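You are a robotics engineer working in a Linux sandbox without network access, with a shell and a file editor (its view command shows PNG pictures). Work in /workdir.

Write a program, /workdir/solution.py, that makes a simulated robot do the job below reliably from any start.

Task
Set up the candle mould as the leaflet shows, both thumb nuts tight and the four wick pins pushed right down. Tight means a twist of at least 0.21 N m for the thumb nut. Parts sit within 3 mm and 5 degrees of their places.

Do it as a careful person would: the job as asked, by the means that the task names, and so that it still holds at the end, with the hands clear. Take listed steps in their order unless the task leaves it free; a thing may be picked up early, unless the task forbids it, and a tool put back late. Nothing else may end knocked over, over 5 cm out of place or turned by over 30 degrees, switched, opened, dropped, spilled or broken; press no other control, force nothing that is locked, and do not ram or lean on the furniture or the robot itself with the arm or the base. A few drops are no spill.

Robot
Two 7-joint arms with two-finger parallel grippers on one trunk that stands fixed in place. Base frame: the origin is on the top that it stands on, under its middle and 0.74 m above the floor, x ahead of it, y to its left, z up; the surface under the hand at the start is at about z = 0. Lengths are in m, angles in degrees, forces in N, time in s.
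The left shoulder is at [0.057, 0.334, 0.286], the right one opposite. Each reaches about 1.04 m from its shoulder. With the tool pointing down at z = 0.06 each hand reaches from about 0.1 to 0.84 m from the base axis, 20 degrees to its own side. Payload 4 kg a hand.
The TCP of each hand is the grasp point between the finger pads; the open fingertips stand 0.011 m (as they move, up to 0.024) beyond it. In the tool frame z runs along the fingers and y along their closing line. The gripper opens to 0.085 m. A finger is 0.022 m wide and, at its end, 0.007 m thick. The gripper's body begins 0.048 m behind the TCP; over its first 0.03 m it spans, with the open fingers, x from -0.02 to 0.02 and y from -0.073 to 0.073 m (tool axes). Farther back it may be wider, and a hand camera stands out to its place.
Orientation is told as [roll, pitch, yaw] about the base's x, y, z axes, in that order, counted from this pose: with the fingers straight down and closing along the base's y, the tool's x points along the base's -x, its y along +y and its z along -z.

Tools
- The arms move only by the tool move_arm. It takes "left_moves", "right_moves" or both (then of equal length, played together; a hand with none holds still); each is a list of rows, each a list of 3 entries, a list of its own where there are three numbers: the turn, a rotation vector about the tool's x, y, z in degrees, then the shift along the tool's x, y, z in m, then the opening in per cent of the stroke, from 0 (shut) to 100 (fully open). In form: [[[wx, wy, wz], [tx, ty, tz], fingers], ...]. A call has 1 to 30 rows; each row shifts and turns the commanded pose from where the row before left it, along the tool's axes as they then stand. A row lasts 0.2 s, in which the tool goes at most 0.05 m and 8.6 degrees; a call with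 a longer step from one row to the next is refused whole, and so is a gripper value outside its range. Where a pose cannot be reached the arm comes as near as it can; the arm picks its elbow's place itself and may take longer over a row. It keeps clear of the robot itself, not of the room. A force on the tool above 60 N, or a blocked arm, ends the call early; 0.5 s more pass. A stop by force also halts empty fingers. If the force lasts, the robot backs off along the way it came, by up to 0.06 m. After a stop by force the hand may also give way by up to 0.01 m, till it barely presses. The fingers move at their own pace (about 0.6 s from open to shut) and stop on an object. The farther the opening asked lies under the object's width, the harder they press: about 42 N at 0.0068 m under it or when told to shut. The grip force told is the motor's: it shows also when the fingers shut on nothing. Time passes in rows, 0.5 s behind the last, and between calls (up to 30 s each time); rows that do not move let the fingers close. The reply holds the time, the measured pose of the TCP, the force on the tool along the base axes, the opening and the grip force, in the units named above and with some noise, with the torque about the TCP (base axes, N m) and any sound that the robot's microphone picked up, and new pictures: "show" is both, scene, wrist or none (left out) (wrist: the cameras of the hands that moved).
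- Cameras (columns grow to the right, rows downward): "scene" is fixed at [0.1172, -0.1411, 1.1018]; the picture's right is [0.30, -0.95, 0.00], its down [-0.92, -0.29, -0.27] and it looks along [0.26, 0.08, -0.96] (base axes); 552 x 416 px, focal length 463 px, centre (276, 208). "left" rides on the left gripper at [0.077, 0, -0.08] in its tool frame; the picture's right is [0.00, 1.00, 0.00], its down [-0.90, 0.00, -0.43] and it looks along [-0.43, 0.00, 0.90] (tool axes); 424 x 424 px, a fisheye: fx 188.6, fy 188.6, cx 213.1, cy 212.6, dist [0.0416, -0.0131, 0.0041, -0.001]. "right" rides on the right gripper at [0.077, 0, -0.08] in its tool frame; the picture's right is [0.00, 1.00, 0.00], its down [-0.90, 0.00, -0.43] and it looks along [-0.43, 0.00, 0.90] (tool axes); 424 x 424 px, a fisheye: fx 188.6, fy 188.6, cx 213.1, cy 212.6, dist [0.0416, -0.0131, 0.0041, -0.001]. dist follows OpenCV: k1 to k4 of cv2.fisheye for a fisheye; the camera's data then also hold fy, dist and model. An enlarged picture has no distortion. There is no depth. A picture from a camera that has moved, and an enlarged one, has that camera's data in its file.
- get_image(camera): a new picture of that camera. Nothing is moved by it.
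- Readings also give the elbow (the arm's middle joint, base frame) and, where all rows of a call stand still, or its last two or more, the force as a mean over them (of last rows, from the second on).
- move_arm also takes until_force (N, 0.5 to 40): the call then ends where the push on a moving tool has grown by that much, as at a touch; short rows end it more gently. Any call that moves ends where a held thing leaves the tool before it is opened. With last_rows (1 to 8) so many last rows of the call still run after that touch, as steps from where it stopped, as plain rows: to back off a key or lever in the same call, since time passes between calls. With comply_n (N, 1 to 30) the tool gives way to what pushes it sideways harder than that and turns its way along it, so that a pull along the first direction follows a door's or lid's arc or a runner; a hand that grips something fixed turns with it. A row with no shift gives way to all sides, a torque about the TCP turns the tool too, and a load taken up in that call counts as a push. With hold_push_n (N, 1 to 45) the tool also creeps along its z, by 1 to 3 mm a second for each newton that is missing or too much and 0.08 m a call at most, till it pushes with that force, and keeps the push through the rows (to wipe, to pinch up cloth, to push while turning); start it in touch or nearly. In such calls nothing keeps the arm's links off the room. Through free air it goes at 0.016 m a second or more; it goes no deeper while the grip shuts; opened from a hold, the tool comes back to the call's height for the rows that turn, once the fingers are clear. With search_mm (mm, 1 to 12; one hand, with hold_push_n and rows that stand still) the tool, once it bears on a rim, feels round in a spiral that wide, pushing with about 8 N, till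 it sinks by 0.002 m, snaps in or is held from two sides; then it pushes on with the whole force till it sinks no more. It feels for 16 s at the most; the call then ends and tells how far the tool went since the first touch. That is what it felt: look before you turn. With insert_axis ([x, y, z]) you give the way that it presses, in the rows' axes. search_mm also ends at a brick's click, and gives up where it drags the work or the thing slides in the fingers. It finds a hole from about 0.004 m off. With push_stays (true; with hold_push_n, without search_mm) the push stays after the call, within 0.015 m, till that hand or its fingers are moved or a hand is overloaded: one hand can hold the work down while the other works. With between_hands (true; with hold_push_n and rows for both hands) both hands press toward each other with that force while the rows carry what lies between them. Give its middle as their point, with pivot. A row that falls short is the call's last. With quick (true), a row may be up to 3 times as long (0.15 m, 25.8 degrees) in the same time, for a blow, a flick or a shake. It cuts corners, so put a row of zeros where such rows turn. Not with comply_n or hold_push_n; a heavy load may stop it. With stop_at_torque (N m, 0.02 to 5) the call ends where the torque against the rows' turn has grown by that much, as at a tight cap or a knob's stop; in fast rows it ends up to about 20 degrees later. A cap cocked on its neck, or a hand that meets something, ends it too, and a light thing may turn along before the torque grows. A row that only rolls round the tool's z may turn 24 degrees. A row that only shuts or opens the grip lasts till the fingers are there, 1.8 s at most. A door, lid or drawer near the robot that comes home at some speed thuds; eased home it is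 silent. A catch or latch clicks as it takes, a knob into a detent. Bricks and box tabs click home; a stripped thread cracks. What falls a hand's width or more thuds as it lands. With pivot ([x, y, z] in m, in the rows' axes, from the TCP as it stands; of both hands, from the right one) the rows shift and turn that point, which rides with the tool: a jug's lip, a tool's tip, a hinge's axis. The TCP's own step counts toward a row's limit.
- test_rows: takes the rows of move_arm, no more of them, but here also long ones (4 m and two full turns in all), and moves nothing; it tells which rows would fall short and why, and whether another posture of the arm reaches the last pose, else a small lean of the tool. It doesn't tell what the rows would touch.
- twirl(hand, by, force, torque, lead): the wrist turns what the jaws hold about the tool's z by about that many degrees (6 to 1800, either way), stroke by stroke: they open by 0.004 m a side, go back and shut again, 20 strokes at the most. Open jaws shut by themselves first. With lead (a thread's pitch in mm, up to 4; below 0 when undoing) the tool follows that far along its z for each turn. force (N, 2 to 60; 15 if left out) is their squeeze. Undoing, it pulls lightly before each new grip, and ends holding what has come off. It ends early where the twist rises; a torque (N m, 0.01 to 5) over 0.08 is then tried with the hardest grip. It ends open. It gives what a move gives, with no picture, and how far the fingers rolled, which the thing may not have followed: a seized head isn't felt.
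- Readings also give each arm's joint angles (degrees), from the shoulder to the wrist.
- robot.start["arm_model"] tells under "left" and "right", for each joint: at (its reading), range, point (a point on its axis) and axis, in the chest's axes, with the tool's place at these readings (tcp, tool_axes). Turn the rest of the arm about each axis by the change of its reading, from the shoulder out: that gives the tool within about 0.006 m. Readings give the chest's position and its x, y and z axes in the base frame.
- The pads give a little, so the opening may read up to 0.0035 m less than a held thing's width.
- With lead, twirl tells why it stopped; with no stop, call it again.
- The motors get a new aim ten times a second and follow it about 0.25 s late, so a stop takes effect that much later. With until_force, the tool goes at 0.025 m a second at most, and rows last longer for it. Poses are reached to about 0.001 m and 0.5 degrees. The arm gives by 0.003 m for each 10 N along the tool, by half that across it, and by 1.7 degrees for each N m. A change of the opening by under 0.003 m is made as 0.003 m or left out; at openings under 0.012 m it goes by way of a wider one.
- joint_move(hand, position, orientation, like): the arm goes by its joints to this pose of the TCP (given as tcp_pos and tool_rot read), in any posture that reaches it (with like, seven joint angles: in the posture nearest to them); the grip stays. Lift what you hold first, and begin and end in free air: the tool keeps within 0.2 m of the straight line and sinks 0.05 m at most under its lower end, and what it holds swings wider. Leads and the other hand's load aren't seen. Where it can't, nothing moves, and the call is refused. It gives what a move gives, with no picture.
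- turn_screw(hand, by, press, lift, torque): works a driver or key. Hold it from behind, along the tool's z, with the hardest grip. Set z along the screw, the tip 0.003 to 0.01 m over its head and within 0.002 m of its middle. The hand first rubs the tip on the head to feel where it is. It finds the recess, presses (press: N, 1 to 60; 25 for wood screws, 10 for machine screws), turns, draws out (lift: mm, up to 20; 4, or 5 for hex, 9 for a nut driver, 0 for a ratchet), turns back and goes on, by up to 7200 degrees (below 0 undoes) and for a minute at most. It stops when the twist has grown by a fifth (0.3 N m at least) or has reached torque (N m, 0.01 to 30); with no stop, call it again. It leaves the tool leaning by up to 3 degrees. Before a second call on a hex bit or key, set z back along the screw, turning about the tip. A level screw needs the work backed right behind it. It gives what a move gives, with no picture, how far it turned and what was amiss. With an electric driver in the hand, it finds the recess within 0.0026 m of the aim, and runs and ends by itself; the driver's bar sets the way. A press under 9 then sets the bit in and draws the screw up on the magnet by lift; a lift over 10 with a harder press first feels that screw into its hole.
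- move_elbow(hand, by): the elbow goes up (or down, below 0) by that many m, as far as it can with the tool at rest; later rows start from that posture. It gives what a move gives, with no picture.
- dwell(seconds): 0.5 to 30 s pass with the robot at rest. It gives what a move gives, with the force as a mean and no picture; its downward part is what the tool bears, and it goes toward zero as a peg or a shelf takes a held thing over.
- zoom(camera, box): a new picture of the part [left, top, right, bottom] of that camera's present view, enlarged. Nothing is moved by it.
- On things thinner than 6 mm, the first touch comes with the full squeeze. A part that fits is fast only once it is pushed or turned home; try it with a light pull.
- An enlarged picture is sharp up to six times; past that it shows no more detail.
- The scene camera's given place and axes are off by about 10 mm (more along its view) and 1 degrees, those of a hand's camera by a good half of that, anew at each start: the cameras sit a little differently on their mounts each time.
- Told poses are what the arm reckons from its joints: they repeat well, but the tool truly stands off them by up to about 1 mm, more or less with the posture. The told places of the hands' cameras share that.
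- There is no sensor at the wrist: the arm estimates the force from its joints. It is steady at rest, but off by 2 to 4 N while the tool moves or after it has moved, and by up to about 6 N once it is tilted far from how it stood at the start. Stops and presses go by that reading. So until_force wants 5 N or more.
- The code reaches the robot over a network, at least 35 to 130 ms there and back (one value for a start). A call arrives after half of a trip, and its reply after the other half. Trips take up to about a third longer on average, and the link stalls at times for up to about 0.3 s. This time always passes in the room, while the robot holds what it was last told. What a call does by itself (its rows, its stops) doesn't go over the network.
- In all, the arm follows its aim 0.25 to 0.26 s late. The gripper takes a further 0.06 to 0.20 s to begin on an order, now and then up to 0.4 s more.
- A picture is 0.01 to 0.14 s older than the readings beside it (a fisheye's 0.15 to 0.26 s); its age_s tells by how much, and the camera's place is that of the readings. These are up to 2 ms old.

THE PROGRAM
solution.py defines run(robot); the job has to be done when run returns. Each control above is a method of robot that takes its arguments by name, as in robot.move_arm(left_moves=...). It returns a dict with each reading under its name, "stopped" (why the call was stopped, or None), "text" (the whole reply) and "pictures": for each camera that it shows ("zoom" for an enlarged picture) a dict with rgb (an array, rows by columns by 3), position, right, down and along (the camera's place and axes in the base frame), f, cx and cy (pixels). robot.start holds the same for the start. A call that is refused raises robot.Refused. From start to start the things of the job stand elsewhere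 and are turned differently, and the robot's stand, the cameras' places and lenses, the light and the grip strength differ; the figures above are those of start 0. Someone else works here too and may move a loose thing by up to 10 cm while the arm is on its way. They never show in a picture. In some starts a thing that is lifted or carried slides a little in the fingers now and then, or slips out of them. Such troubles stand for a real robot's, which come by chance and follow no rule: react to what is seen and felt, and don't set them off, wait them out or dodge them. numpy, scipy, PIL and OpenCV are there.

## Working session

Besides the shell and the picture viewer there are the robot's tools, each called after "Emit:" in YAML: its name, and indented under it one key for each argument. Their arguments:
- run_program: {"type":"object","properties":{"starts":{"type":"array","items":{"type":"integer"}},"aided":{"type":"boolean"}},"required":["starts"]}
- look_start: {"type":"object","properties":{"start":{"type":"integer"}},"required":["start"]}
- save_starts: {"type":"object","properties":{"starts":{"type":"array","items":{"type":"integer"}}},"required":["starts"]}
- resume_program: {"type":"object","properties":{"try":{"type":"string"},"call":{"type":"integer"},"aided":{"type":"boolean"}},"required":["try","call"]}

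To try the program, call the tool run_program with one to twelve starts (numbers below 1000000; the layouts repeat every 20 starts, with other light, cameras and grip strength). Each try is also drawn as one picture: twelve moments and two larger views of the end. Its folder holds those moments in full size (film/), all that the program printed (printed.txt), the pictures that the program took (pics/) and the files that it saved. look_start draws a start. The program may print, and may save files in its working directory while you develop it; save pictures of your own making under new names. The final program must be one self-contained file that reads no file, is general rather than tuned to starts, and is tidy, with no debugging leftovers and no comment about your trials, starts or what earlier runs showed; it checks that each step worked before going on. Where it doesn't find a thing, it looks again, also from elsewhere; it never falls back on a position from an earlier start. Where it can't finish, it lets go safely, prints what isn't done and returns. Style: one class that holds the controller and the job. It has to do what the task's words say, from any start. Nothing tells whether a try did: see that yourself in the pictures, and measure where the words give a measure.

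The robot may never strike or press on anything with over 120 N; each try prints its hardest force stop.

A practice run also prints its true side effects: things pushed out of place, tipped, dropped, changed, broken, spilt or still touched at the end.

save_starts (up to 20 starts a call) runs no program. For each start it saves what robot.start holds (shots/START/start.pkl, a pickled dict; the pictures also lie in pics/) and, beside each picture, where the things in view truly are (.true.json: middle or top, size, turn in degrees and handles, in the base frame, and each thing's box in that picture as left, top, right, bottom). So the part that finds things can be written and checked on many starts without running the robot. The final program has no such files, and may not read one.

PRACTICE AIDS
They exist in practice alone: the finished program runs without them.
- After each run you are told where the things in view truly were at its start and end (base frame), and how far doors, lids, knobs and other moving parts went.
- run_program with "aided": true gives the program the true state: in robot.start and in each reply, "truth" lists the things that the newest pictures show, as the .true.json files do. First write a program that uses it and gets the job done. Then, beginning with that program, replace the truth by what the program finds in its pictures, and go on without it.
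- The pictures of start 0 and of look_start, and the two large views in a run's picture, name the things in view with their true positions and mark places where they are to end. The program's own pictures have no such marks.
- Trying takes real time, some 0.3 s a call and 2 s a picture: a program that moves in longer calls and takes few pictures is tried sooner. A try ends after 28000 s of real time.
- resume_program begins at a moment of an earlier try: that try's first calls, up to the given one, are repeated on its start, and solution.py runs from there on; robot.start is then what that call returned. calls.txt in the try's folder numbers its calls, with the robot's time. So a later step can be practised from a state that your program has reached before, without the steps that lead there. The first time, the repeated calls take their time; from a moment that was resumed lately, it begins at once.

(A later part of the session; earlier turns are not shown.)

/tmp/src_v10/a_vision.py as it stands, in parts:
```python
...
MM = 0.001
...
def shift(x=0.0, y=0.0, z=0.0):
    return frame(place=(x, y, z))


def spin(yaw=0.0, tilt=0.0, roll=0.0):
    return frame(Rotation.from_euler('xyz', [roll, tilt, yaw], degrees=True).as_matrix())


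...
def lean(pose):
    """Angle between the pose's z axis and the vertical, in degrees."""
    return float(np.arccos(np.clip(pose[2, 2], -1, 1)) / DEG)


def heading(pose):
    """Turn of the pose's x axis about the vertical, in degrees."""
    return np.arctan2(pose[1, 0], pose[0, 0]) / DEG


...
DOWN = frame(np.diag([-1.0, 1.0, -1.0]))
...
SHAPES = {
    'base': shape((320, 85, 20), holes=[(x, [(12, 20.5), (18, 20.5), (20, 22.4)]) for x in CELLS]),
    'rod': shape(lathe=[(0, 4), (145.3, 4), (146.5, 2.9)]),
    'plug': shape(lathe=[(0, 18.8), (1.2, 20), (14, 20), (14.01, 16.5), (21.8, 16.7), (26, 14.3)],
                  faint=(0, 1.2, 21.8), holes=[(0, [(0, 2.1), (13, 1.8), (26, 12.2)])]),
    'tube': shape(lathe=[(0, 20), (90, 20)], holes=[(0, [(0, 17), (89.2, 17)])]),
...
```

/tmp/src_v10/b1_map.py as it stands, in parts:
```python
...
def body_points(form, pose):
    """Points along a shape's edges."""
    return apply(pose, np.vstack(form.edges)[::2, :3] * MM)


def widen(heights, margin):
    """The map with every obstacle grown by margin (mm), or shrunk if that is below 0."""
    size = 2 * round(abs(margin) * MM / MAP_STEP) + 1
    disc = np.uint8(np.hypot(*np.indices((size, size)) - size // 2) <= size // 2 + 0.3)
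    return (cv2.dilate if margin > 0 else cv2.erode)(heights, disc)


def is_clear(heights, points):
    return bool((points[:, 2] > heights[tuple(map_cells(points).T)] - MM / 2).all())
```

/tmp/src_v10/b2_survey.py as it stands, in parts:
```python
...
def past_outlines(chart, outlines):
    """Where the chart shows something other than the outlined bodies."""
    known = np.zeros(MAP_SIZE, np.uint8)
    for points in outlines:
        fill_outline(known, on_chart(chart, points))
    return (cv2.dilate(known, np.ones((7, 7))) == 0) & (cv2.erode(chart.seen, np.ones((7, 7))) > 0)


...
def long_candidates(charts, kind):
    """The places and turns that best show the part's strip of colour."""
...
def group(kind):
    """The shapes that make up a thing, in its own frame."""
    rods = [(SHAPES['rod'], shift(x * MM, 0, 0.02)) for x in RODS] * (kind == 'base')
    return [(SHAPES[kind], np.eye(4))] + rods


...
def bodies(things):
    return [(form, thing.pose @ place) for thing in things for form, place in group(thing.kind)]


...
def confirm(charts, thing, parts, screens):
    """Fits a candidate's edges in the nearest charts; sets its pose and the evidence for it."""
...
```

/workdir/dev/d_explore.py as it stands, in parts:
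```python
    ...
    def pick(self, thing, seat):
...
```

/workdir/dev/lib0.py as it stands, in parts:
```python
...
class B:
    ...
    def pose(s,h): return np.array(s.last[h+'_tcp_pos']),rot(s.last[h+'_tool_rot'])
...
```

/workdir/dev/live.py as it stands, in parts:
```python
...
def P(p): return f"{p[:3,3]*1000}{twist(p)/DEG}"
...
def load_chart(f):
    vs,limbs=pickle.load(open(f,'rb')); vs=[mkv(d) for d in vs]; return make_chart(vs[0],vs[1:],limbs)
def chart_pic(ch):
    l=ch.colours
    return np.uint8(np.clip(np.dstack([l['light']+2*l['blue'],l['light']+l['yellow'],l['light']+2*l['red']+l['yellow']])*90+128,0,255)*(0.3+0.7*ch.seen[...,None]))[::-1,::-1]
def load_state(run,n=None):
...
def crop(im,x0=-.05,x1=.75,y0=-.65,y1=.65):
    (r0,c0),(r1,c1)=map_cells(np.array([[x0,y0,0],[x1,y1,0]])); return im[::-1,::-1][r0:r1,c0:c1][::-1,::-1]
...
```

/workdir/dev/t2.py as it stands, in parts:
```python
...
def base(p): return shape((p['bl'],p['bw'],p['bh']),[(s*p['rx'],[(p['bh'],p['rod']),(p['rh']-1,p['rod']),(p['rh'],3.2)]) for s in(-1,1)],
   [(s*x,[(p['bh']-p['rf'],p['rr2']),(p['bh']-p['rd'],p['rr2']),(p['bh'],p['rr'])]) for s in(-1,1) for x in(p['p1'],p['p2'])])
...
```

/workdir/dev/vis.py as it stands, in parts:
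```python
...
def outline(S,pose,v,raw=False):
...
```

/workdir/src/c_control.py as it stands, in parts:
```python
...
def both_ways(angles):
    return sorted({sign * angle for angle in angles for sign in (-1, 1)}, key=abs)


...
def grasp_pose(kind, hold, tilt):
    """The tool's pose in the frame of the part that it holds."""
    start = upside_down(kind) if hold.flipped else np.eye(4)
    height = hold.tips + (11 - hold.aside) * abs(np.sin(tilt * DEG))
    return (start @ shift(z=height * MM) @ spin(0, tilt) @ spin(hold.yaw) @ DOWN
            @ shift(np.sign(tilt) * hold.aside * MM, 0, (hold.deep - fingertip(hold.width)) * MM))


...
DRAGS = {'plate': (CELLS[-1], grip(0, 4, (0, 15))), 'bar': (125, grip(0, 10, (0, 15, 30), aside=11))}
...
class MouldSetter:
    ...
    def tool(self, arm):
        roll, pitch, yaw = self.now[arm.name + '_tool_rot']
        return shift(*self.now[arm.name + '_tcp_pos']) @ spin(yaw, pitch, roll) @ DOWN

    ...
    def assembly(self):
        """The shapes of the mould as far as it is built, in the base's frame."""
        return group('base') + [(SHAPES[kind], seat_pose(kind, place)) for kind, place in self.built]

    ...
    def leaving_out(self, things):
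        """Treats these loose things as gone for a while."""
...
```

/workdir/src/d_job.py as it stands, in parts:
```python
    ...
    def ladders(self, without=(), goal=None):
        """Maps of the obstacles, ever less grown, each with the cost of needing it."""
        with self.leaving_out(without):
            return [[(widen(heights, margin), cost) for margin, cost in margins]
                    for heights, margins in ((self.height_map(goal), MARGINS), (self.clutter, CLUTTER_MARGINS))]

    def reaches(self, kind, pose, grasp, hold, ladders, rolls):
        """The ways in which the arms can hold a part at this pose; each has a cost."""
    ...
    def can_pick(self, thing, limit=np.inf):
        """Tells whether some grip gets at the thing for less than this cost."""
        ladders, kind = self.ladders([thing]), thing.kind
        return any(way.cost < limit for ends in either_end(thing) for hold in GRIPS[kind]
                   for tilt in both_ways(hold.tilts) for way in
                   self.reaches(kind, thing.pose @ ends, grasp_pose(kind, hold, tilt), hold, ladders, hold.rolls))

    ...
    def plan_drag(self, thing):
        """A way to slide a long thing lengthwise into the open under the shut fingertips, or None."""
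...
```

Emit:
run_program:
  starts: [161,163,164,165,170,171,174]
  aided: true

```text
start 161: the program ran to its end; ended at 138 s after 109 calls; force stops 0; side effects: none; picture: runs/025_start161/film.png
truly, at the start (base frame, m): mould base middle [0.387, -0.062, 0.083], turned -88.0 degrees; silicone plug middle [0.383, 0.383, 0.013], turned 94.0 degrees; mould tube middle [0.273, 0.217, 0.045], turned -89.0 degrees; wick pin middle [0.441, -0.292, 0.084], turned -90.0 degrees; silicone plug middle [0.394, 0.318, 0.013], turned -171.0 degrees; mould tube middle [0.387, 0.207, 0.045], turned -31.0 degrees; wick pin middle [0.441, -0.331, 0.084], turned -90.0 degrees; silicone plug middle [0.312, 0.312, 0.013], turned -167.0 degrees; mould tube middle [0.484, 0.234, 0.045], turned 26.0 degrees; wick pin middle [0.442, -0.37, 0.084], turned -90.0 degrees; silicone plug middle [0.052, 0.115, 0.013], turned 81.0 degrees; mould tube middle [0.267, 0.135, 0.045], turned 60.0 degrees; wick pin middle [0.442, -0.409, 0.084], turned -90.0 degrees; pouring plate middle [0.207, -0.092, 0.014], turned -56.0 degrees; pin guide bar middle [0.475, -0.05, 0.017], turned -90.0 degrees; spacer middle [0.387, -0.348, 0.01], turned -136.0 degrees
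truly, at the end (base frame, m): mould base middle [0.387, -0.062, 0.083], turned -88.0 degrees; silicone plug middle [0.383, 0.383, 0.013], turned 94.0 degrees; mould tube middle [0.273, 0.217, 0.045], turned -89.0 degrees; wick pin middle [0.441, -0.292, 0.084], turned -90.0 degrees; silicone plug middle [0.394, 0.318, 0.013], turned -171.0 degrees; mould tube middle [0.387, 0.207, 0.045], turned -31.0 degrees; wick pin middle [0.441, -0.331, 0.084], turned -90.0 degrees; silicone plug middle [0.312, 0.312, 0.013], turned -167.0 degrees; mould tube middle [0.484, 0.234, 0.045], turned 26.0 degrees; wick pin middle [0.442, -0.37, 0.084], turned -90.0 degrees; silicone plug middle [0.052, 0.115, 0.013], turned 81.0 degrees; mould tube middle [0.267, 0.135, 0.045], turned 60.0 degrees; wick pin middle [0.442, -0.409, 0.084], turned -90.0 degrees; pouring plate middle [0.326, -0.066, 0.018], turned 92.0 degrees; pin guide bar middle [0.475, -0.05, 0.017], turned -90.0 degrees; spacer middle [0.387, -0.348, 0.01], turned -136.0 degrees
tion.py", line 2158, in g
    try: r=f(self,*a,**k)
           ~^^^^^^^^^^^^^
  File "solution.py", line 1811, in take
    plan = self.choose(on_mould[:1] or things, seat)
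  File "solution.py", line 2158, in g
    try: r=f(self,*a,**k)
           ~^^^^^^^^^^^^^
  File "solution.py", line 1701, in choose
    raise Trouble(f'no {things[0].kind} can be reached')
RuntimeError: no plate can be reached

built 8 MB 423

start 163: the program ran to its end; ended at 176 s after 131 calls; force stops 0; side effects: none; picture: runs/025_start163/film.png
truly, at the start (base frame, m): mould base middle [0.395, -0.078, 0.083], turned -88.0 degrees; silicone plug middle [0.35, 0.121, 0.013], turned -84.0 degrees; mould tube middle [0.127, 0.144, 0.045], turned -22.0 degrees; wick pin middle [0.441, -0.292, 0.084], turned -90.0 degrees; silicone plug middle [0.149, 0.223, 0.013], turned -12.0 degrees; mould tube middle [0.417, 0.291, 0.045], turned 113.0 degrees; wick pin middle [0.441, -0.331, 0.084], turned -90.0 degrees; silicone plug middle [0.171, 0.028, 0.013], turned -54.0 degrees; mould tube middle [0.506, 0.165, 0.045], turned 149.0 degrees; wick pin middle [0.442, -0.37, 0.084], turned -90.0 degrees; silicone plug middle [0.23, 0.127, 0.013], turned 82.0 degrees; mould tube middle [0.506, 0.316, 0.045], turned -137.0 degrees; wick pin middle [0.442, -0.409, 0.084], turned -90.0 degrees; pouring plate middle [0.275, -0.098, 0.019], turned -88.0 degrees; pin guide bar middle [0.475, -0.05, 0.017], turned -90.0 degrees; spacer middle [0.26, -0.476, 0.01], turned -102.0 degrees
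truly, at the end (base frame, m): mould base middle [0.395, -0.078, 0.083], turned -88.0 degrees; silicone plug middle [0.35, 0.122, 0.013], turned -84.0 degrees; mould tube middle [0.127, 0.144, 0.045], turned -22.0 degrees; wick pin middle [0.441, -0.292, 0.084], turned -90.0 degrees; silicone plug middle [0.149, 0.223, 0.013], turned -12.0 degrees; mould tube middle [0.417, 0.291, 0.045], turned 113.0 degrees; wick pin middle [0.441, -0.331, 0.084], turned -90.0 degrees; silicone plug middle [0.171, 0.028, 0.013], turned -54.0 degrees; mould tube middle [0.506, 0.165, 0.045], turned 149.0 degrees; wick pin middle [0.442, -0.37, 0.084], turned -90.0 degrees; silicone plug middle [0.23, 0.127, 0.013], turned 82.0 degrees; mould tube middle [0.506, 0.316, 0.045], turned -137.0 degrees; wick pin middle [0.442, -0.409, 0.084], turned -90.0 degrees; pouring plate middle [0.325, -0.054, 0.016], turned -88.0 degrees; pin guide bar middle [0.475, -0.05, 0.017], turned -90.0 degrees; spacer middle [0.26, -0.476, 0.01], turned -102.0 degrees
built 0 MB 429

start 164: the program ran to its end; ended at 248 s after 174 calls; force stops 0; side effects: none; picture: runs/025_start164/film.png
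truly, at the start (base frame, m): mould base middle [0.275, 0.022, 0.083], turned 81.0 degrees; silicone plug middle [0.322, 0.308, 0.013], turned -167.0 degrees; mould tube middle [0.325, 0.374, 0.045], turned 111.0 degrees; wick pin middle [0.341, -0.242, 0.084], turned -90.0 degrees; silicone plug middle [0.408, 0.228, 0.013], turned -66.0 degrees; mould tube middle [0.166, 0.358, 0.045], turned 122.0 degrees; wick pin middle [0.341, -0.281, 0.084], turned -90.0 degrees; silicone plug middle [0.101, 0.189, 0.013], turned -91.0 degrees; mould tube middle [0.158, 0.216, 0.045], turned 177.0 degrees; wick pin middle [0.341, -0.32, 0.084], turned -90.0 degrees; silicone plug middle [0.251, 0.263, 0.013], turned -130.0 degrees; mould tube middle [0.239, 0.397, 0.045], turned 12.0 degrees; wick pin middle [0.341, -0.359, 0.084], turned -90.0 degrees; pouring plate middle [0.155, 0.0, 0.019], turned -90.0 degrees; pin guide bar middle [0.375, 0.0, 0.017], turned -90.0 degrees; spacer middle [0.427, -0.319, 0.01], turned 13.0 degrees
truly, at the end (base frame, m): mould base middle [0.297, 0.018, 0.083], turned 75.0 degrees; silicone plug middle [0.322, 0.308, 0.013], turned -167.0 degrees; mould tube middle [0.325, 0.374, 0.045], turned 111.0 degrees; wick pin middle [0.341, -0.242, 0.084], turned -90.0 degrees; silicone plug middle [0.408, 0.228, 0.013], turned -66.0 degrees; mould tube middle [0.166, 0.358, 0.045], turned 122.0 degrees; wick pin middle [0.341, -0.281, 0.084], turned -90.0 degrees; silicone plug middle [0.101, 0.189, 0.013], turned -91.0 degrees; mould tube middle [0.158, 0.216, 0.045], turned 177.0 degrees; wick pin middle [0.341, -0.32, 0.084], turned -90.0 degrees; silicone plug middle [0.251, 0.263, 0.013], turned -130.0 degrees; mould tube middle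 [0.239, 0.397, 0.045], turned 12.0 degrees; wick pin middle [0.341, -0.359, 0.084], turned -90.0 degrees; pouring plate middle [0.197, -0.189, 0.019], turned -85.0 degrees; pin guide bar middle [0.381, -0.003, 0.017], turned -96.0 degrees; spacer middle [0.427, -0.319, 0.01], turned 13.0 degrees
built 0 MB 408

start 165: the program ran to its end; ended at 1923 s after 1553 calls; force stops 0; side effects: none; picture: runs/025_start165/film.png
truly, at the start (base frame, m): mould base middle [0.324, -0.011, 0.083], turned -84.0 degrees; silicone plug middle [0.084, -0.062, 0.013], turned 135.0 degrees; mould tube middle [0.377, 0.215, 0.045], turned -126.0 degrees; wick pin middle [0.391, -0.242, 0.084], turned -90.0 degrees; silicone plug middle [0.154, 0.233, 0.013], turned -163.0 degrees; mould tube middle [0.453, 0.274, 0.045], turned -28.0 degrees; wick pin middle [0.391, -0.281, 0.084], turned -90.0 degrees; silicone plug middle [0.196, 0.343, 0.013], turned -113.0 degrees; mould tube middle [0.404, 0.425, 0.045], turned 53.0 degrees; wick pin middle [0.392, -0.32, 0.084], turned -90.0 degrees; silicone plug middle [0.24, 0.271, 0.013], turned 115.0 degrees; mould tube middle [0.304, 0.355, 0.045], turned -80.0 degrees; wick pin middle [0.392, -0.359, 0.084], turned -90.0 degrees; pouring plate middle [0.205, 0.0, 0.019], turned -90.0 degrees; pin guide bar middle [0.425, 0.0, 0.017], turned -90.0 degrees; spacer middle [0.183, -0.224, 0.01], turned -105.0 degrees
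truly, at the end (base frame, m): mould base middle [0.324, -0.011, 0.083], turned -84.0 degrees; silicone plug middle [0.084, -0.062, 0.013], turned 135.0 degrees; mould tube middle [0.377, 0.215, 0.045], turned -126.0 degrees; wick pin middle [0.391, -0.242, 0.084], turned -90.0 degrees; silicone plug middle [0.154, 0.233, 0.013], turned -163.0 degrees; mould tube middle [0.453, 0.274, 0.045], turned -28.0 degrees; wick pin middle [0.391, -0.281, 0.084], turned -90.0 degrees; silicone plug middle [0.196, 0.343, 0.013], turned -113.0 degrees; mould tube middle [0.404, 0.425, 0.045], turned 53.0 degrees; wick pin middle [0.392, -0.32, 0.084], turned -90.0 degrees; silicone plug middle [0.24, 0.271, 0.013], turned 115.0 degrees; mould tube middle [0.304, 0.355, 0.045], turned -80.0 degrees; wick pin middle [0.392, -0.359, 0.084], turned -90.0 degrees; pouring plate middle [0.269, -0.017, 0.02], turned -85.0 degrees; pin guide bar middle [0.425, 0.0, 0.017], turned -90.0 degrees; spacer middle [0.183, -0.224, 0.01], turned -105.0 degrees
                   orientation=orientation.tolist(), like=np.degrees(end).tolist()))
                                          ^^^^^^^^^^^^^^^^^^^^^^^^^^^^^^^^^^^^^^^^^^^^^^^^^^^^^^^^^^^^^^^^
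  File "solution.py", line 2092, in g
    if time.time()-_t0>MAXREAL[0]: raise SystemExit('real time is up')
                                   ^^^^^^^^^^^^^^^^^^^^^^^^^^^^^^^^^^^
SystemExit: real time is up

built 8 MB 709

start 170: the program ran to its end; ended at 226 s after 178 calls; force stops 0; side effects: none; picture: runs/025_start170/film.png
truly, at the start (base frame, m): mould base middle [0.356, 0.035, 0.083], turned -87.0 degrees; silicone plug middle [0.431, 0.349, 0.013], turned 18.0 degrees; mould tube middle [0.322, 0.267, 0.045], turned 55.0 degrees; wick pin middle [0.441, -0.192, 0.084], turned -90.0 degrees; silicone plug middle [0.184, 0.062, 0.013], turned -87.0 degrees; mould tube middle [0.33, 0.372, 0.045], turned 98.0 degrees; wick pin middle [0.441, -0.231, 0.084], turned -90.0 degrees; silicone plug middle [0.485, 0.42, 0.013], turned 75.0 degrees; mould tube middle [0.565, 0.315, 0.045], turned 92.0 degrees; wick pin middle [0.441, -0.27, 0.084], turned -90.0 degrees; silicone plug middle [0.4, 0.275, 0.013], turned 149.0 degrees; mould tube middle [0.171, 0.329, 0.045], turned -99.0 degrees; wick pin middle [0.442, -0.309, 0.084], turned -90.0 degrees; pouring plate middle [0.255, 0.05, 0.019], turned -90.0 degrees; pin guide bar middle [0.475, 0.05, 0.017], turned -90.0 degrees; spacer middle [0.164, -0.088, 0.01], turned 19.0 degrees
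truly, at the end (base frame, m): mould base middle [0.356, 0.035, 0.083], turned -87.0 degrees; silicone plug middle [0.431, 0.349, 0.013], turned 18.0 degrees; mould tube middle [0.322, 0.267, 0.045], turned 55.0 degrees; wick pin middle [0.441, -0.192, 0.084], turned -90.0 degrees; silicone plug middle [0.184, 0.062, 0.013], turned -87.0 degrees; mould tube middle [0.33, 0.372, 0.045], turned 98.0 degrees; wick pin middle [0.441, -0.231, 0.084], turned -90.0 degrees; silicone plug middle [0.485, 0.42, 0.013], turned 75.0 degrees; mould tube middle [0.565, 0.315, 0.045], turned 92.0 degrees; wick pin middle [0.441, -0.27, 0.084], turned -90.0 degrees; silicone plug middle [0.4, 0.275, 0.013], turned 149.0 degrees; mould tube middle [0.171, 0.329, 0.045], turned -99.0 degrees; wick pin middle [0.442, -0.309, 0.084], turned -90.0 degrees; pouring plate middle [0.268, 0.029, 0.019], turned -86.0 degrees; pin guide bar middle [0.475, 0.05, 0.017], turned -90.0 degrees; spacer middle [0.164, -0.088, 0.01], turned 19.0 degrees
built 0 MB 412

start 171: the program ran to its end; ended at 262 s after 184 calls; force stops 0; side effects: none; picture: runs/025_start171/film.png
truly, at the start (base frame, m): mould base middle [0.366, -0.022, 0.083], turned -89.0 degrees; silicone plug middle [0.268, 0.232, 0.013], turned 139.0 degrees; mould tube middle [0.527, 0.263, 0.045], turned 113.0 degrees; wick pin middle [0.441, -0.292, 0.084], turned -90.0 degrees; silicone plug middle [0.23, 0.152, 0.013], turned 54.0 degrees; mould tube middle [0.211, 0.358, 0.045], turned -56.0 degrees; wick pin middle [0.441, -0.331, 0.084], turned -90.0 degrees; silicone plug middle [0.397, 0.282, 0.013], turned -74.0 degrees; mould tube middle [0.312, 0.326, 0.045], turned -100.0 degrees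; wick pin middle [0.442, -0.37, 0.084], turned -90.0 degrees; silicone plug middle [0.133, 0.193, 0.013], turned 69.0 degrees; mould tube middle [0.398, 0.211, 0.045], turned -124.0 degrees; wick pin middle [0.442, -0.409, 0.084], turned -90.0 degrees; pouring plate middle [0.201, -0.051, 0.015], turned 58.0 degrees; pin guide bar middle [0.475, -0.05, 0.017], turned -90.0 degrees; spacer middle [0.4, -0.306, 0.01], turned -78.0 degrees
truly, at the end (base frame, m): mould base middle [0.366, -0.022, 0.083], turned -89.0 degrees; silicone plug middle [0.268, 0.232, 0.013], turned 139.0 degrees; mould tube middle [0.527, 0.263, 0.045], turned 113.0 degrees; wick pin middle [0.441, -0.292, 0.084], turned -90.0 degrees; silicone plug middle [0.23, 0.152, 0.013], turned 54.0 degrees; mould tube middle [0.211, 0.358, 0.045], turned -56.0 degrees; wick pin middle [0.441, -0.331, 0.084], turned -90.0 degrees; silicone plug middle [0.397, 0.282, 0.013], turned -74.0 degrees; mould tube middle [0.312, 0.326, 0.045], turned -100.0 degrees; wick pin middle [0.442, -0.37, 0.084], turned -90.0 degrees; silicone plug middle [0.133, 0.193, 0.013], turned 69.0 degrees; mould tube middle [0.398, 0.211, 0.045], turned -124.0 degrees; wick pin middle [0.442, -0.409, 0.084], turned -90.0 degrees; pouring plate middle [0.316, -0.224, 0.02], turned 104.0 degrees; pin guide bar middle [0.475, -0.05, 0.017], turned -90.0 degrees; spacer middle [0.409, -0.309, 0.01], turned -73.0 degrees
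built 0 MB 408

start 174: the program ran to its end; ended at 126 s after 105 calls; force stops 0; side effects: none; picture: runs/025_start174/film.png
truly, at the start (base frame, m): mould base middle [0.388, -0.049, 0.083], turned 86.0 degrees; silicone plug middle [0.186, 0.076, 0.013], turned 60.0 degrees; mould tube middle [0.453, 0.255, 0.045], turned -154.0 degrees; wick pin middle [0.441, -0.292, 0.084], turned -90.0 degrees; silicone plug middle [0.151, 0.248, 0.013], turned -56.0 degrees; mould tube middle [0.314, 0.253, 0.045], turned -87.0 degrees; wick pin middle [0.441, -0.331, 0.084], turned -90.0 degrees; silicone plug middle [0.112, 0.014, 0.013], turned -48.0 degrees; mould tube middle [0.455, 0.173, 0.045], turned -64.0 degrees; wick pin middle [0.442, -0.37, 0.084], turned -90.0 degrees; silicone plug middle [0.517, 0.339, 0.013], turned -85.0 degrees; mould tube middle [0.235, 0.356, 0.045], turned 95.0 degrees; wick pin middle [0.442, -0.409, 0.084], turned -90.0 degrees; pouring plate middle [0.255, -0.05, 0.019], turned -90.0 degrees; pin guide bar middle [0.475, -0.05, 0.017], turned -90.0 degrees; spacer middle [0.447, -0.495, 0.01], turned -56.0 degrees
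truly, at the end (base frame, m): mould base middle [0.388, -0.049, 0.083], turned 86.0 degrees; silicone plug middle [0.186, 0.076, 0.013], turned 60.0 degrees; mould tube middle [0.453, 0.255, 0.045], turned -154.0 degrees; wick pin middle [0.441, -0.292, 0.084], turned -90.0 degrees; silicone plug middle [0.151, 0.248, 0.013], turned -56.0 degrees; mould tube middle [0.314, 0.253, 0.045], turned -87.0 degrees; wick pin middle [0.441, -0.331, 0.084], turned -90.0 degrees; silicone plug middle [0.112, 0.014, 0.013], turned -48.0 degrees; mould tube middle [0.455, 0.173, 0.045], turned -64.0 degrees; wick pin middle [0.442, -0.37, 0.084], turned -90.0 degrees; silicone plug middle [0.517, 0.339, 0.013], turned -85.0 degrees; mould tube middle [0.235, 0.356, 0.045], turned 95.0 degrees; wick pin middle [0.442, -0.409, 0.084], turned -90.0 degrees; pouring plate middle [0.322, -0.046, 0.017], turned -94.0 degrees; pin guide bar middle [0.475, -0.05, 0.017], turned -90.0 degrees; spacer middle [0.447, -0.495, 0.01], turned -56.0 degrees
tion.py", line 2158, in g
    try: r=f(self,*a,**k)
           ~^^^^^^^^^^^^^
  File "solution.py", line 1811, in take
    plan = self.choose(on_mould[:1] or things, seat)
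  File "solution.py", line 2158, in g
    try: r=f(self,*a,**k)
           ~^^^^^^^^^^^^^
  File "solution.py", line 1701, in choose
    raise Trouble(f'no {things[0].kind} can be reached')
RuntimeError: no plate can be reached

built 8 MB 423
```

```bash
cd /workdir && for s in 161 163 164 170 171 174; do echo "== $s"; grep "TRUTH\|choose\|!! [cdt]\|hold_\|seek\|TAKEN\|until=6\|fit locate " runs/025_start$s/log.txt | uniq | cut -c1-200 | sed -n '3,16p'; done; echo == 165;  grep "choose\|!! [cdt]\|seek\|fit.*plate" runs/025_start165/log.txt | uniq | cut -c1-200 | head; ls runs/025_start165 | grep chart | head -30 | tr '\n' ' '
```

```text
== 161
      #83 t111 move_ l until=6 [332.4 -64.2  42.8] [-0.2  0.2 92.8] F[-1.5  0.  -0.9] T[  5 -19 -10] w54.1 g32 stopped in row 5 (left hand): TOUCH
  seek 2s plate [332.1 -64.8  20. ] missing 0
!! choose: RuntimeError no plate can be reached
!! take: RuntimeError no plate can be reached
!! choose: RuntimeError no plate can be reached
!! take: RuntimeError no plate can be reached
!! choose: RuntimeError no plate can be reached
!! take: RuntimeError no plate can be reached
!! choose: RuntimeError no plate can be reached
!! take: RuntimeError no plate can be reached
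!! choose: RuntimeError no plate can be reached
!! take: RuntimeError no plate can be reached
!! choose: RuntimeError no plate can be reached
!! take: RuntimeError no plate can be reached
== 163
      #82 t105 move_ l until=6 [344.1 -44.3  45.2] [ 0.2 20.  96.2] F[ 0.1  1.3 -3.3] T[-4 -1 -2] w54.5 g36 stopped in row 7 (left hand): TOUCH
  seek 2s plate [345.1 -50.8  20. ] missing 0
  choose 2s right cost 17.7 pick 12.0 put 1.0 w54 tilt -20 plate at [328.6 -54.2  10.6] lean 22
    fit locate plate #112 [ 0.2  0.2 -0.2][-0.6  0.3  0.1] m0.96 n1424
    fit locate plate #117 [0.1 0.1 0.2][ 0.1 -0.2 -0. ] m0.92 n1333
TAKEN
      #128 t172 move_ r until=6 [318.4 -47.9  34.2] [ 24.  -18.3 -95.8] F[ 0.2 -0.4 -3.3] T[13 43  8] w53.9 g36 stopped in row 5 (right hand): TOUCH
== 164
      #82 t111 move_ l until=6 [209.9  11.9  40.6] [ 0.4  0.  77.9] F[-1.1  1.2 -1.4] T[ -6 -13   6] w54.8 g26 stopped in row 6 (left hand): TOUCH head pan, tilt: [5.7, 68.6]
  seek 2s plate [210.2  12.6  20. ] missing 0
  choose 3s left DRAG plate cost -0.7544421326721968 [185.3 -71.   43. ][155.  -76.5  32.7] by [  11.3 -199.7    0. ]
TRUTH before {('pouring plate', (0.21, 0.012, 0.023), -102.0, 9)}
    fit locate plate #112 [-0.5  0.3  2.4][-1.3 -0.  -0.1] m0.97 n1212
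      #116 t154 move_ l until=6 [183.9 -72.   40.7] [ -6.3  21.  126.2] F[1.5 1.4 0.3] T[-16  20  -8] w0.0 g18  head pan, tilt: [5.7, 68.6]
      #117 t156 move_ l hold_=10 [189.  -75.5  26.5] [ -6.3  21.  126.2] F[0.9 3.  2.5] T[-18  45  -8] w0.0 g18  head pan, tilt: [5.7, 68.6]
      #118 t161 move_ l hold_=10 [ 200.7 -276.7   26.4] [ -6.3  20.9 126.3] F[-1.8  6.6  7. ] T[-9 -5 -9] w0.0 g18  head pan, tilt: [5.7, 68.6]
TRUTH after {('pouring plate', (0.197, -0.189, 0.019), -85.0, 13)}
!! take: RuntimeError the plate is not where it was
  seek 2s plate [ 221.3 -188.3   23.2] missing 0
  choose 0s left cost 3.9 pick 1.0 put 1.0 w54 tilt 0 plate at [ 198.1 -189.1   12.6] lean 13
    fit locate plate #155 [ 0.1 -0.7 -0.6][-0.2 -0.   0.1] m0.97 n1293
    fit locate plate #160 [ 0.3  0.5 -0. ][ 0.5  0.  -0. ] m0.94 n1122
== 170
      #96 t129 move_ r until=6 [267.9  29.5  36.3] [  0.1   0.  -86.2] F[-1.  -0.4 -2.7] T[ 0 -5 11] w54.8 g34 stopped in row 5 (right hand): TOUCH
  seek 2s plate [268.1  29.1  12. ] missing 0
  choose 2s right cost 14.9 pick 13.5 put 1.0 w54 tilt 0 plate at [268.2  29.8   9.8] lean 2
    fit locate plate #123 [-0.2  0.2  1.5][-1.5  0.6 -0.2] m0.93 n1516
    fit locate plate #128 [-0.2 -0.  -0.1][-0.2  0.1  0.1] m0.89 n1021
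!! take: RuntimeError the plate has slipped out
  seek 2s plate [266.8  29.9  12. ] missing 0
  choose 2s right cost 14.9 pick 13.5 put 1.0 w54 tilt 0 plate at [268.   28.9   9.9] lean 1
    fit locate plate #159 [ 0.1 -0.5  1.4][-0.4 -0.1 -0. ] m0.93 n1551
    fit locate plate #164 [-0.5  0.1  0.2][-0.1  0.  -0. ] m0.90 n1008
TAKEN
      #175 t222 move_ r until=6 [266.9  27.9  34.1] [  5.8   0.5 -86. ] F[-2.1 -0.1 -3.8] T[  9 -17  11] w54.8 g33 stopped in row 5 (right hand): TOUCH
== 171
      #83 t109 move_ l until=6 [310.4 -62.9  44.7] [-0.6 -0.1 98.7] F[ 1.  -2.3 -1.2] T[56 13  0] w54.8 g34 stopped in row 5 (left hand): TOUCH
  seek 2s plate [310.2 -62.9  20. ] missing 0
  choose 2s left DRAG plate cost -6.392856354147273 [ 311.8 -156.5   48. ][-51.8 147.4   2.5] by [  21.7 -158.5    0. ]
TRUTH before {('pouring plate', (0.309, -0.063, 0.024), 98.0, 9)}
    fit locate plate #121 [0.5 0.3 0.5][ 1.6 -0.2  0. ] m0.96 n1785
      #125 t174 move_ l until=6 [ 314.1 -154.2   43.6] [ -6.5 -22.8  39.9] F[ 2.5 -2.  -0.1] T[16 14 20] w0.0 g27 
      #126 t176 move_ l hold_=10 [ 314.8 -154.7   42.4] [ -6.8 -22.6  39.8] F[-2.2 -2.  10.5] T[27 26 21] w0.0 g27 
      #127 t180 move_ l hold_=10 [ 347.3 -307.9   26.8] [ -6.4 -23.1  40.1] F[ 0.5  6.1 12.3] T[31 39  9] w0.0 g27 
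TRUTH after {('pouring plate', (0.318, -0.223, 0.02), 104.0, 14)}
!! take: RuntimeError the plate is not where it was
  seek 2s plate [ 330.1 -221.4   24. ] missing 0
  choose 0s left cost 2.8 pick 0.0 put 1.0 w54 tilt 0 plate at [ 319.5 -222.    13.7] lean 15
    fit locate plate #165 [-0.3 -0.  -0.2][-0.5  0.  -0. ] m0.97 n1268
    fit locate plate #170 [ 0.2  0.2 -0.1][0.4 0.1 0.1] m0.96 n1161
== 174
      #82 t109 move_ l until=6 [331.3 -45.9  40.9] [-0.6  0.3 87.8] F[ 0.  -0.1  1. ] T[-13   7  -1] w53.9 g31 
  seek 2s plate [331.  -45.1  20. ] missing 0
!! choose: RuntimeError no plate can be reached
!! take: RuntimeError no plate can be reached
!! choose: RuntimeError no plate can be reached
!! take: RuntimeError no plate can be reached
!! choose: RuntimeError no plate can be reached
!! take: RuntimeError no plate can be reached
!! choose: RuntimeError no plate can be reached
!! take: RuntimeError no plate can be reached
!! choose: RuntimeError no plate can be reached
!! take: RuntimeError no plate can be reached
!! choose: RuntimeError no plate can be reached
!! take: RuntimeError no plate can be reached
== 165
    fit locate plate #66 [-1.1 -1.7  3.2][-0.2  1.  -0.1] m0.95 n1562
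    fit locate plate #71 [0.4 0.4 0.1][-0.  -0.1 -0. ] m0.89 n1028
    fit look_in_hand plate #80 [-0.2  0.   0.4][-0.  -0.1 -0.2] m0.79 n286
  seek 22s plate [271.4 -15.7  20. ] missing 1
!! take: RuntimeError no plate is to be seen
  seek 22s plate [324.2 -10.5   0. ] missing 1
!! take: RuntimeError no plate is to be seen
  seek 21s plate [324.2 -10.5   0. ] missing 1
!! take: RuntimeError no plate is to be seen
  seek 22s plate [324.2 -10.5   0. ] missing 1
chart0031.pkl chart0038.pkl chart0050.pkl chart0062.pkl chart0095.pkl chart0109.pkl chart0119.pkl chart0133.pkl chart0144.pkl chart0157.pkl chart0169.pkl chart0181.pkl chart0191.pkl chart0203.pkl chart0213.pkl chart0223.pkl chart0237.pkl chart0251.pkl chart0265.pkl chart0279.pkl chart0292.pkl chart0304.pkl chart0316.pkl chart0326.pkl chart0338.pkl chart0348.pkl chart0358.pkl chart0372.pkl chart0386.pkl chart0400.pkl 
```

```bash
cd /workdir && cat > dev/t44.py <<'EOF'
exec(open('/workdir/dev/live.py').read())
for r in sys.argv[1:]:
    s=load_state('025_start'+r); thing=[t for t in s.loose if t.kind=='plate'][0]; print(r,P(inv(s.base)@thing.pose),lean(thing.pose))
    kind,(along,hold),ladders='plate',DRAGS['plate'],s.ladders([thing])
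    for side,tilt in product((-1,1),both_ways((0,15,30))):
        print(side,tilt,[(p.arm.name[0],p.cost,round(lean(p.tool@DOWN))) for p in s.reaches('pin',thing.pose@shift(side*along*MM),grasp_pose('pin',hold,tilt),hold,ladders,(0,))][:8])
    heights=np.maximum(ladders[0][-1][0], ladders[1][-2][0]); cores, outline = widen(heights, -6), body_points(SHAPES[kind], thing.pose) + (0, 0, 0.003)
    flat = shift(*thing.pose[:2, 3]) @ spin(heading(thing.pose))
    for veer in (0,180,-15,15,165,195):
        way = (flat @ spin(veer))[:3, 0]; front = outline[outline @ way > (outline @ way).max() - 0.04]
        free=next((k for k in range(42) if not is_clear(cores,front+way*k*.01)),42)
        with s.leaving_out([thing]): print(veer,way.round(1),'free',free,[l for l in range(6,free,4) if s.can_pick(Bag(kind=kind,pose=shift(*way*l*.01)@flat),14)][:2])
    p=s.plan_drag(thing); print(p and (p.arm.name,P(p.pick.tool),lean(p.pick.tool@DOWN),p.slide[:3,3]))
EOF
python dev/t44.py 161 174 | cut -c1-220; cat > /tmp/t.py <<'EOF'
exec(open('/workdir/dev/live.py').read())
fs=sorted(glob.glob('runs/025_start165/state*')); s=load_state('025_start165',int(fs[1][-8:-4])); charts=[]
stack=[body_points(form,s.base@place) for form,place in s.assembly()[1:]]; ims=[]
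for n in (95,109,119,133):
    charts.append(load_chart(f'runs/025_start165/chart{n:04d}.pkl')); charts[-1].seen&=past_outlines(charts[-1],stack)
    ims.append(crop(chart_pic(charts[-1]),.1,.5,-.3,.3))
    if len(charts)>1:
        for t in long_candidates(charts,'plate'):
            c=t.contrast; t=confirm(charts,t,group('plate'),bodies([Bag(kind='base',pose=s.base)])); print(n,P(t.pose),round(c,3),t.match,t.evidence)
cv2.imwrite('v/a.png',cv2.resize(np.vstack([np.hstack(ims[:2]),np.hstack(ims[2:])]),None,fx=1.6,fy=1.6))
EOF
python /tmp/t.py
```

```text
161 [-0.4 63.7 10.3][-13.5  -0.8   0. ] 13.523741615873892
-1 0 [('l', np.float64(12.0), 14), ('l', np.float64(12.0), 14), ('l', np.float64(12.0), 14), ('l', np.float64(1.0), 14), ('l', np.float64(2.5), 14), ('l', np.float64(5.0), 14), ('l', np.float64(12.0), 14), ('l', np.float
-1 15 [('l', np.float64(12.0), 21), ('l', np.float64(2.5), 23), ('l', np.float64(1.0), 24), ('l', np.float64(1.0), 25), ('l', np.float64(1.0), 26), ('l', np.float64(1.0), 27), ('l', np.float64(1.0), 28), ('l', np.float64
-1 -15 [('l', np.float64(12.0), 4), ('r', np.float64(12.0), 4), ('l', np.float64(1.0), 2), ('r', np.float64(1.0), 2), ('l', np.float64(2.5), 2), ('r', np.float64(2.5), 2), ('r', np.float64(12.0), 21), ('r', np.float64(2.
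-1 -30 [('r', np.float64(2.5), 34), ('r', np.float64(1.0), 36), ('r', np.float64(1.0), 38), ('r', np.float64(1.0), 39), ('l', np.float64(1.0), 41), ('r', np.float64(1.0), 41), ('l', np.float64(0.0), 42), ('l', np.float64
-1 30 [('l', np.float64(1.0), 41), ('l', np.float64(0.0), 42), ('l', np.float64(0.0), 43), ('l', np.float64(0.0), 43), ('l', np.float64(0.0), 44), ('l', np.float64(0.0), 43), ('l', np.float64(3.0), 39), ('l', np.float64(
1 0 [('l', np.float64(13.0), 14), ('r', np.float64(13.0), 14), ('l', np.float64(13.0), 14), ('r', np.float64(13.0), 14), ('l', np.float64(13.0), 14), ('r', np.float64(13.0), 14), ('l', np.float64(6.0), 14), ('r', np.floa
1 15 [('r', np.float64(4.0), 23), ('r', np.float64(4.0), 24), ('r', np.float64(3.0), 25), ('r', np.float64(3.0), 26), ('l', np.float64(1.0), 27), ('r', np.float64(3.0), 27), ('l', np.float64(1.0), 28), ('r', np.float64(1
1 -15 [('l', np.float64(2.5), 4), ('r', np.float64(2.5), 4), ('l', np.float64(1.0), 2), ('r', np.float64(1.0), 2), ('l', np.float64(2.5), 2), ('r', np.float64(2.5), 2), ('r', np.float64(3.5), 25), ('r', np.float64(1.0), 
1 -30 [('r', np.float64(6.0), 39), ('r', np.float64(3.5), 41), ('r', np.float64(6.0), 42), ('r', np.float64(2.0), 43), ('l', np.float64(1.0), 43), ('r', np.float64(1.0), 43), ('l', np.float64(2.5), 44), ('r', np.float64(
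1 30 [('r', np.float64(5.5), 39), ('r', np.float64(5.5), 41), ('r', np.float64(8.0), 42), ('r', np.float64(4.0), 43)]
0 [-0.  1.  0.] free 12 []
180 [ 0. -1.  0.] free 0 []
-15 [0.2 1.  0. ] free 13 []
15 [-0.3  1.   0. ] free 4 []
165 [-0.2 -1.   0. ] free 0 []
195 [ 0.3 -1.   0. ] free 0 []
None
174 [-2.  64.3 11.8][-23.1   0.5  -0.2] 23.066200233386414
-1 0 [('l', np.float64(0.0), 23), ('l', np.float64(1.0), 23), ('l', np.float64(1.0), 23), ('l', np.float64(1.0), 23), ('l', np.float64(1.0), 23), ('l', np.float64(0.0), 23), ('l', np.float64(1.0), 23), ('l', np.float64(1
-1 15 [('l', np.float64(0.0), 28), ('l', np.float64(0.0), 30), ('l', np.float64(1.0), 32), ('l', np.float64(0.0), 33), ('l', np.float64(0.0), 35), ('l', np.float64(0.0), 36), ('l', np.float64(0.0), 37), ('l', np.float64(
-1 -15 [('l', np.float64(0.0), 27), ('l', np.float64(1.0), 25), ('l', np.float64(1.0), 22), ('l', np.float64(5.0), 20), ('l', np.float64(2.5), 17), ('l', np.float64(2.5), 15), ('l', np.float64(0.0), 8), ('r', np.float64(
-1 -30 [('l', np.float64(0.0), 37), ('l', np.float64(1.0), 33), ('l', np.float64(1.0), 30), ('l', np.float64(12.0), 26), ('r', np.float64(1.0), 34), ('r', np.float64(1.0), 38), ('r', np.float64(0.0), 41), ('r', np.float6
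-1 30 [('l', np.float64(14.0), 52), ('l', np.float64(2.0), 53), ('l', np.float64(2.0), 53), ('l', np.float64(2.0), 53), ('l', np.float64(2.0), 52), ('l', np.float64(2.0), 51), ('l', np.float64(0.0), 7), ('r', np.float64(
1 0 [('l', np.float64(1.0), 23), ('l', np.float64(1.0), 23), ('l', np.float64(1.0), 23), ('l', np.float64(1.0), 23), ('l', np.float64(1.0), 23), ('l', np.float64(1.0), 23), ('r', np.float64(3.0), 23), ('l', np.float64(1.
1 15 [('r', np.float64(2.0), 37), ('r', np.float64(2.0), 38), ('r', np.float64(2.0), 38), ('r', np.float64(2.0), 38), ('r', np.float64(0.0), 38), ('r', np.float64(0.0), 37), ('r', np.float64(0.0), 37), ('r', np.float64(0
1 -15 [('l', np.float64(1.0), 27), ('l', np.float64(1.0), 25), ('l', np.float64(1.0), 22), ('l', np.float64(12.0), 20), ('l', np.float64(5.0), 17), ('r', np.float64(7.0), 17), ('l', np.float64(1.0), 15), ('r', np.float64
1 -30 [('l', np.float64(1.0), 37), ('l', np.float64(2.5), 33), ('l', np.float64(12.0), 30), ('r', np.float64(2.5), 31), ('r', np.float64(1.0), 34), ('r', np.float64(1.0), 38), ('r', np.float64(1.0), 41), ('r', np.float64
1 30 []
0 [0.1 1.  0. ] free 13 []
180 [-0.1 -1.   0. ] free 19 []
-15 [0.3 0.9 0. ] free 42 [38]
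15 [-0.2  1.   0. ] free 14 []
165 [-0.3 -0.9  0. ] free 5 []
195 [ 0.2 -1.   0. ] free 7 []
None
119 [273.4 -16.2  13.2][-13.5 -14.2  94.2] 0.053 0.74822695035461 1.1270684399080615
133 [266.6 -16.3  11.4][ 2.1  1.1 94.9] 0.05 0.6232232232232233 0.981362738146319
```

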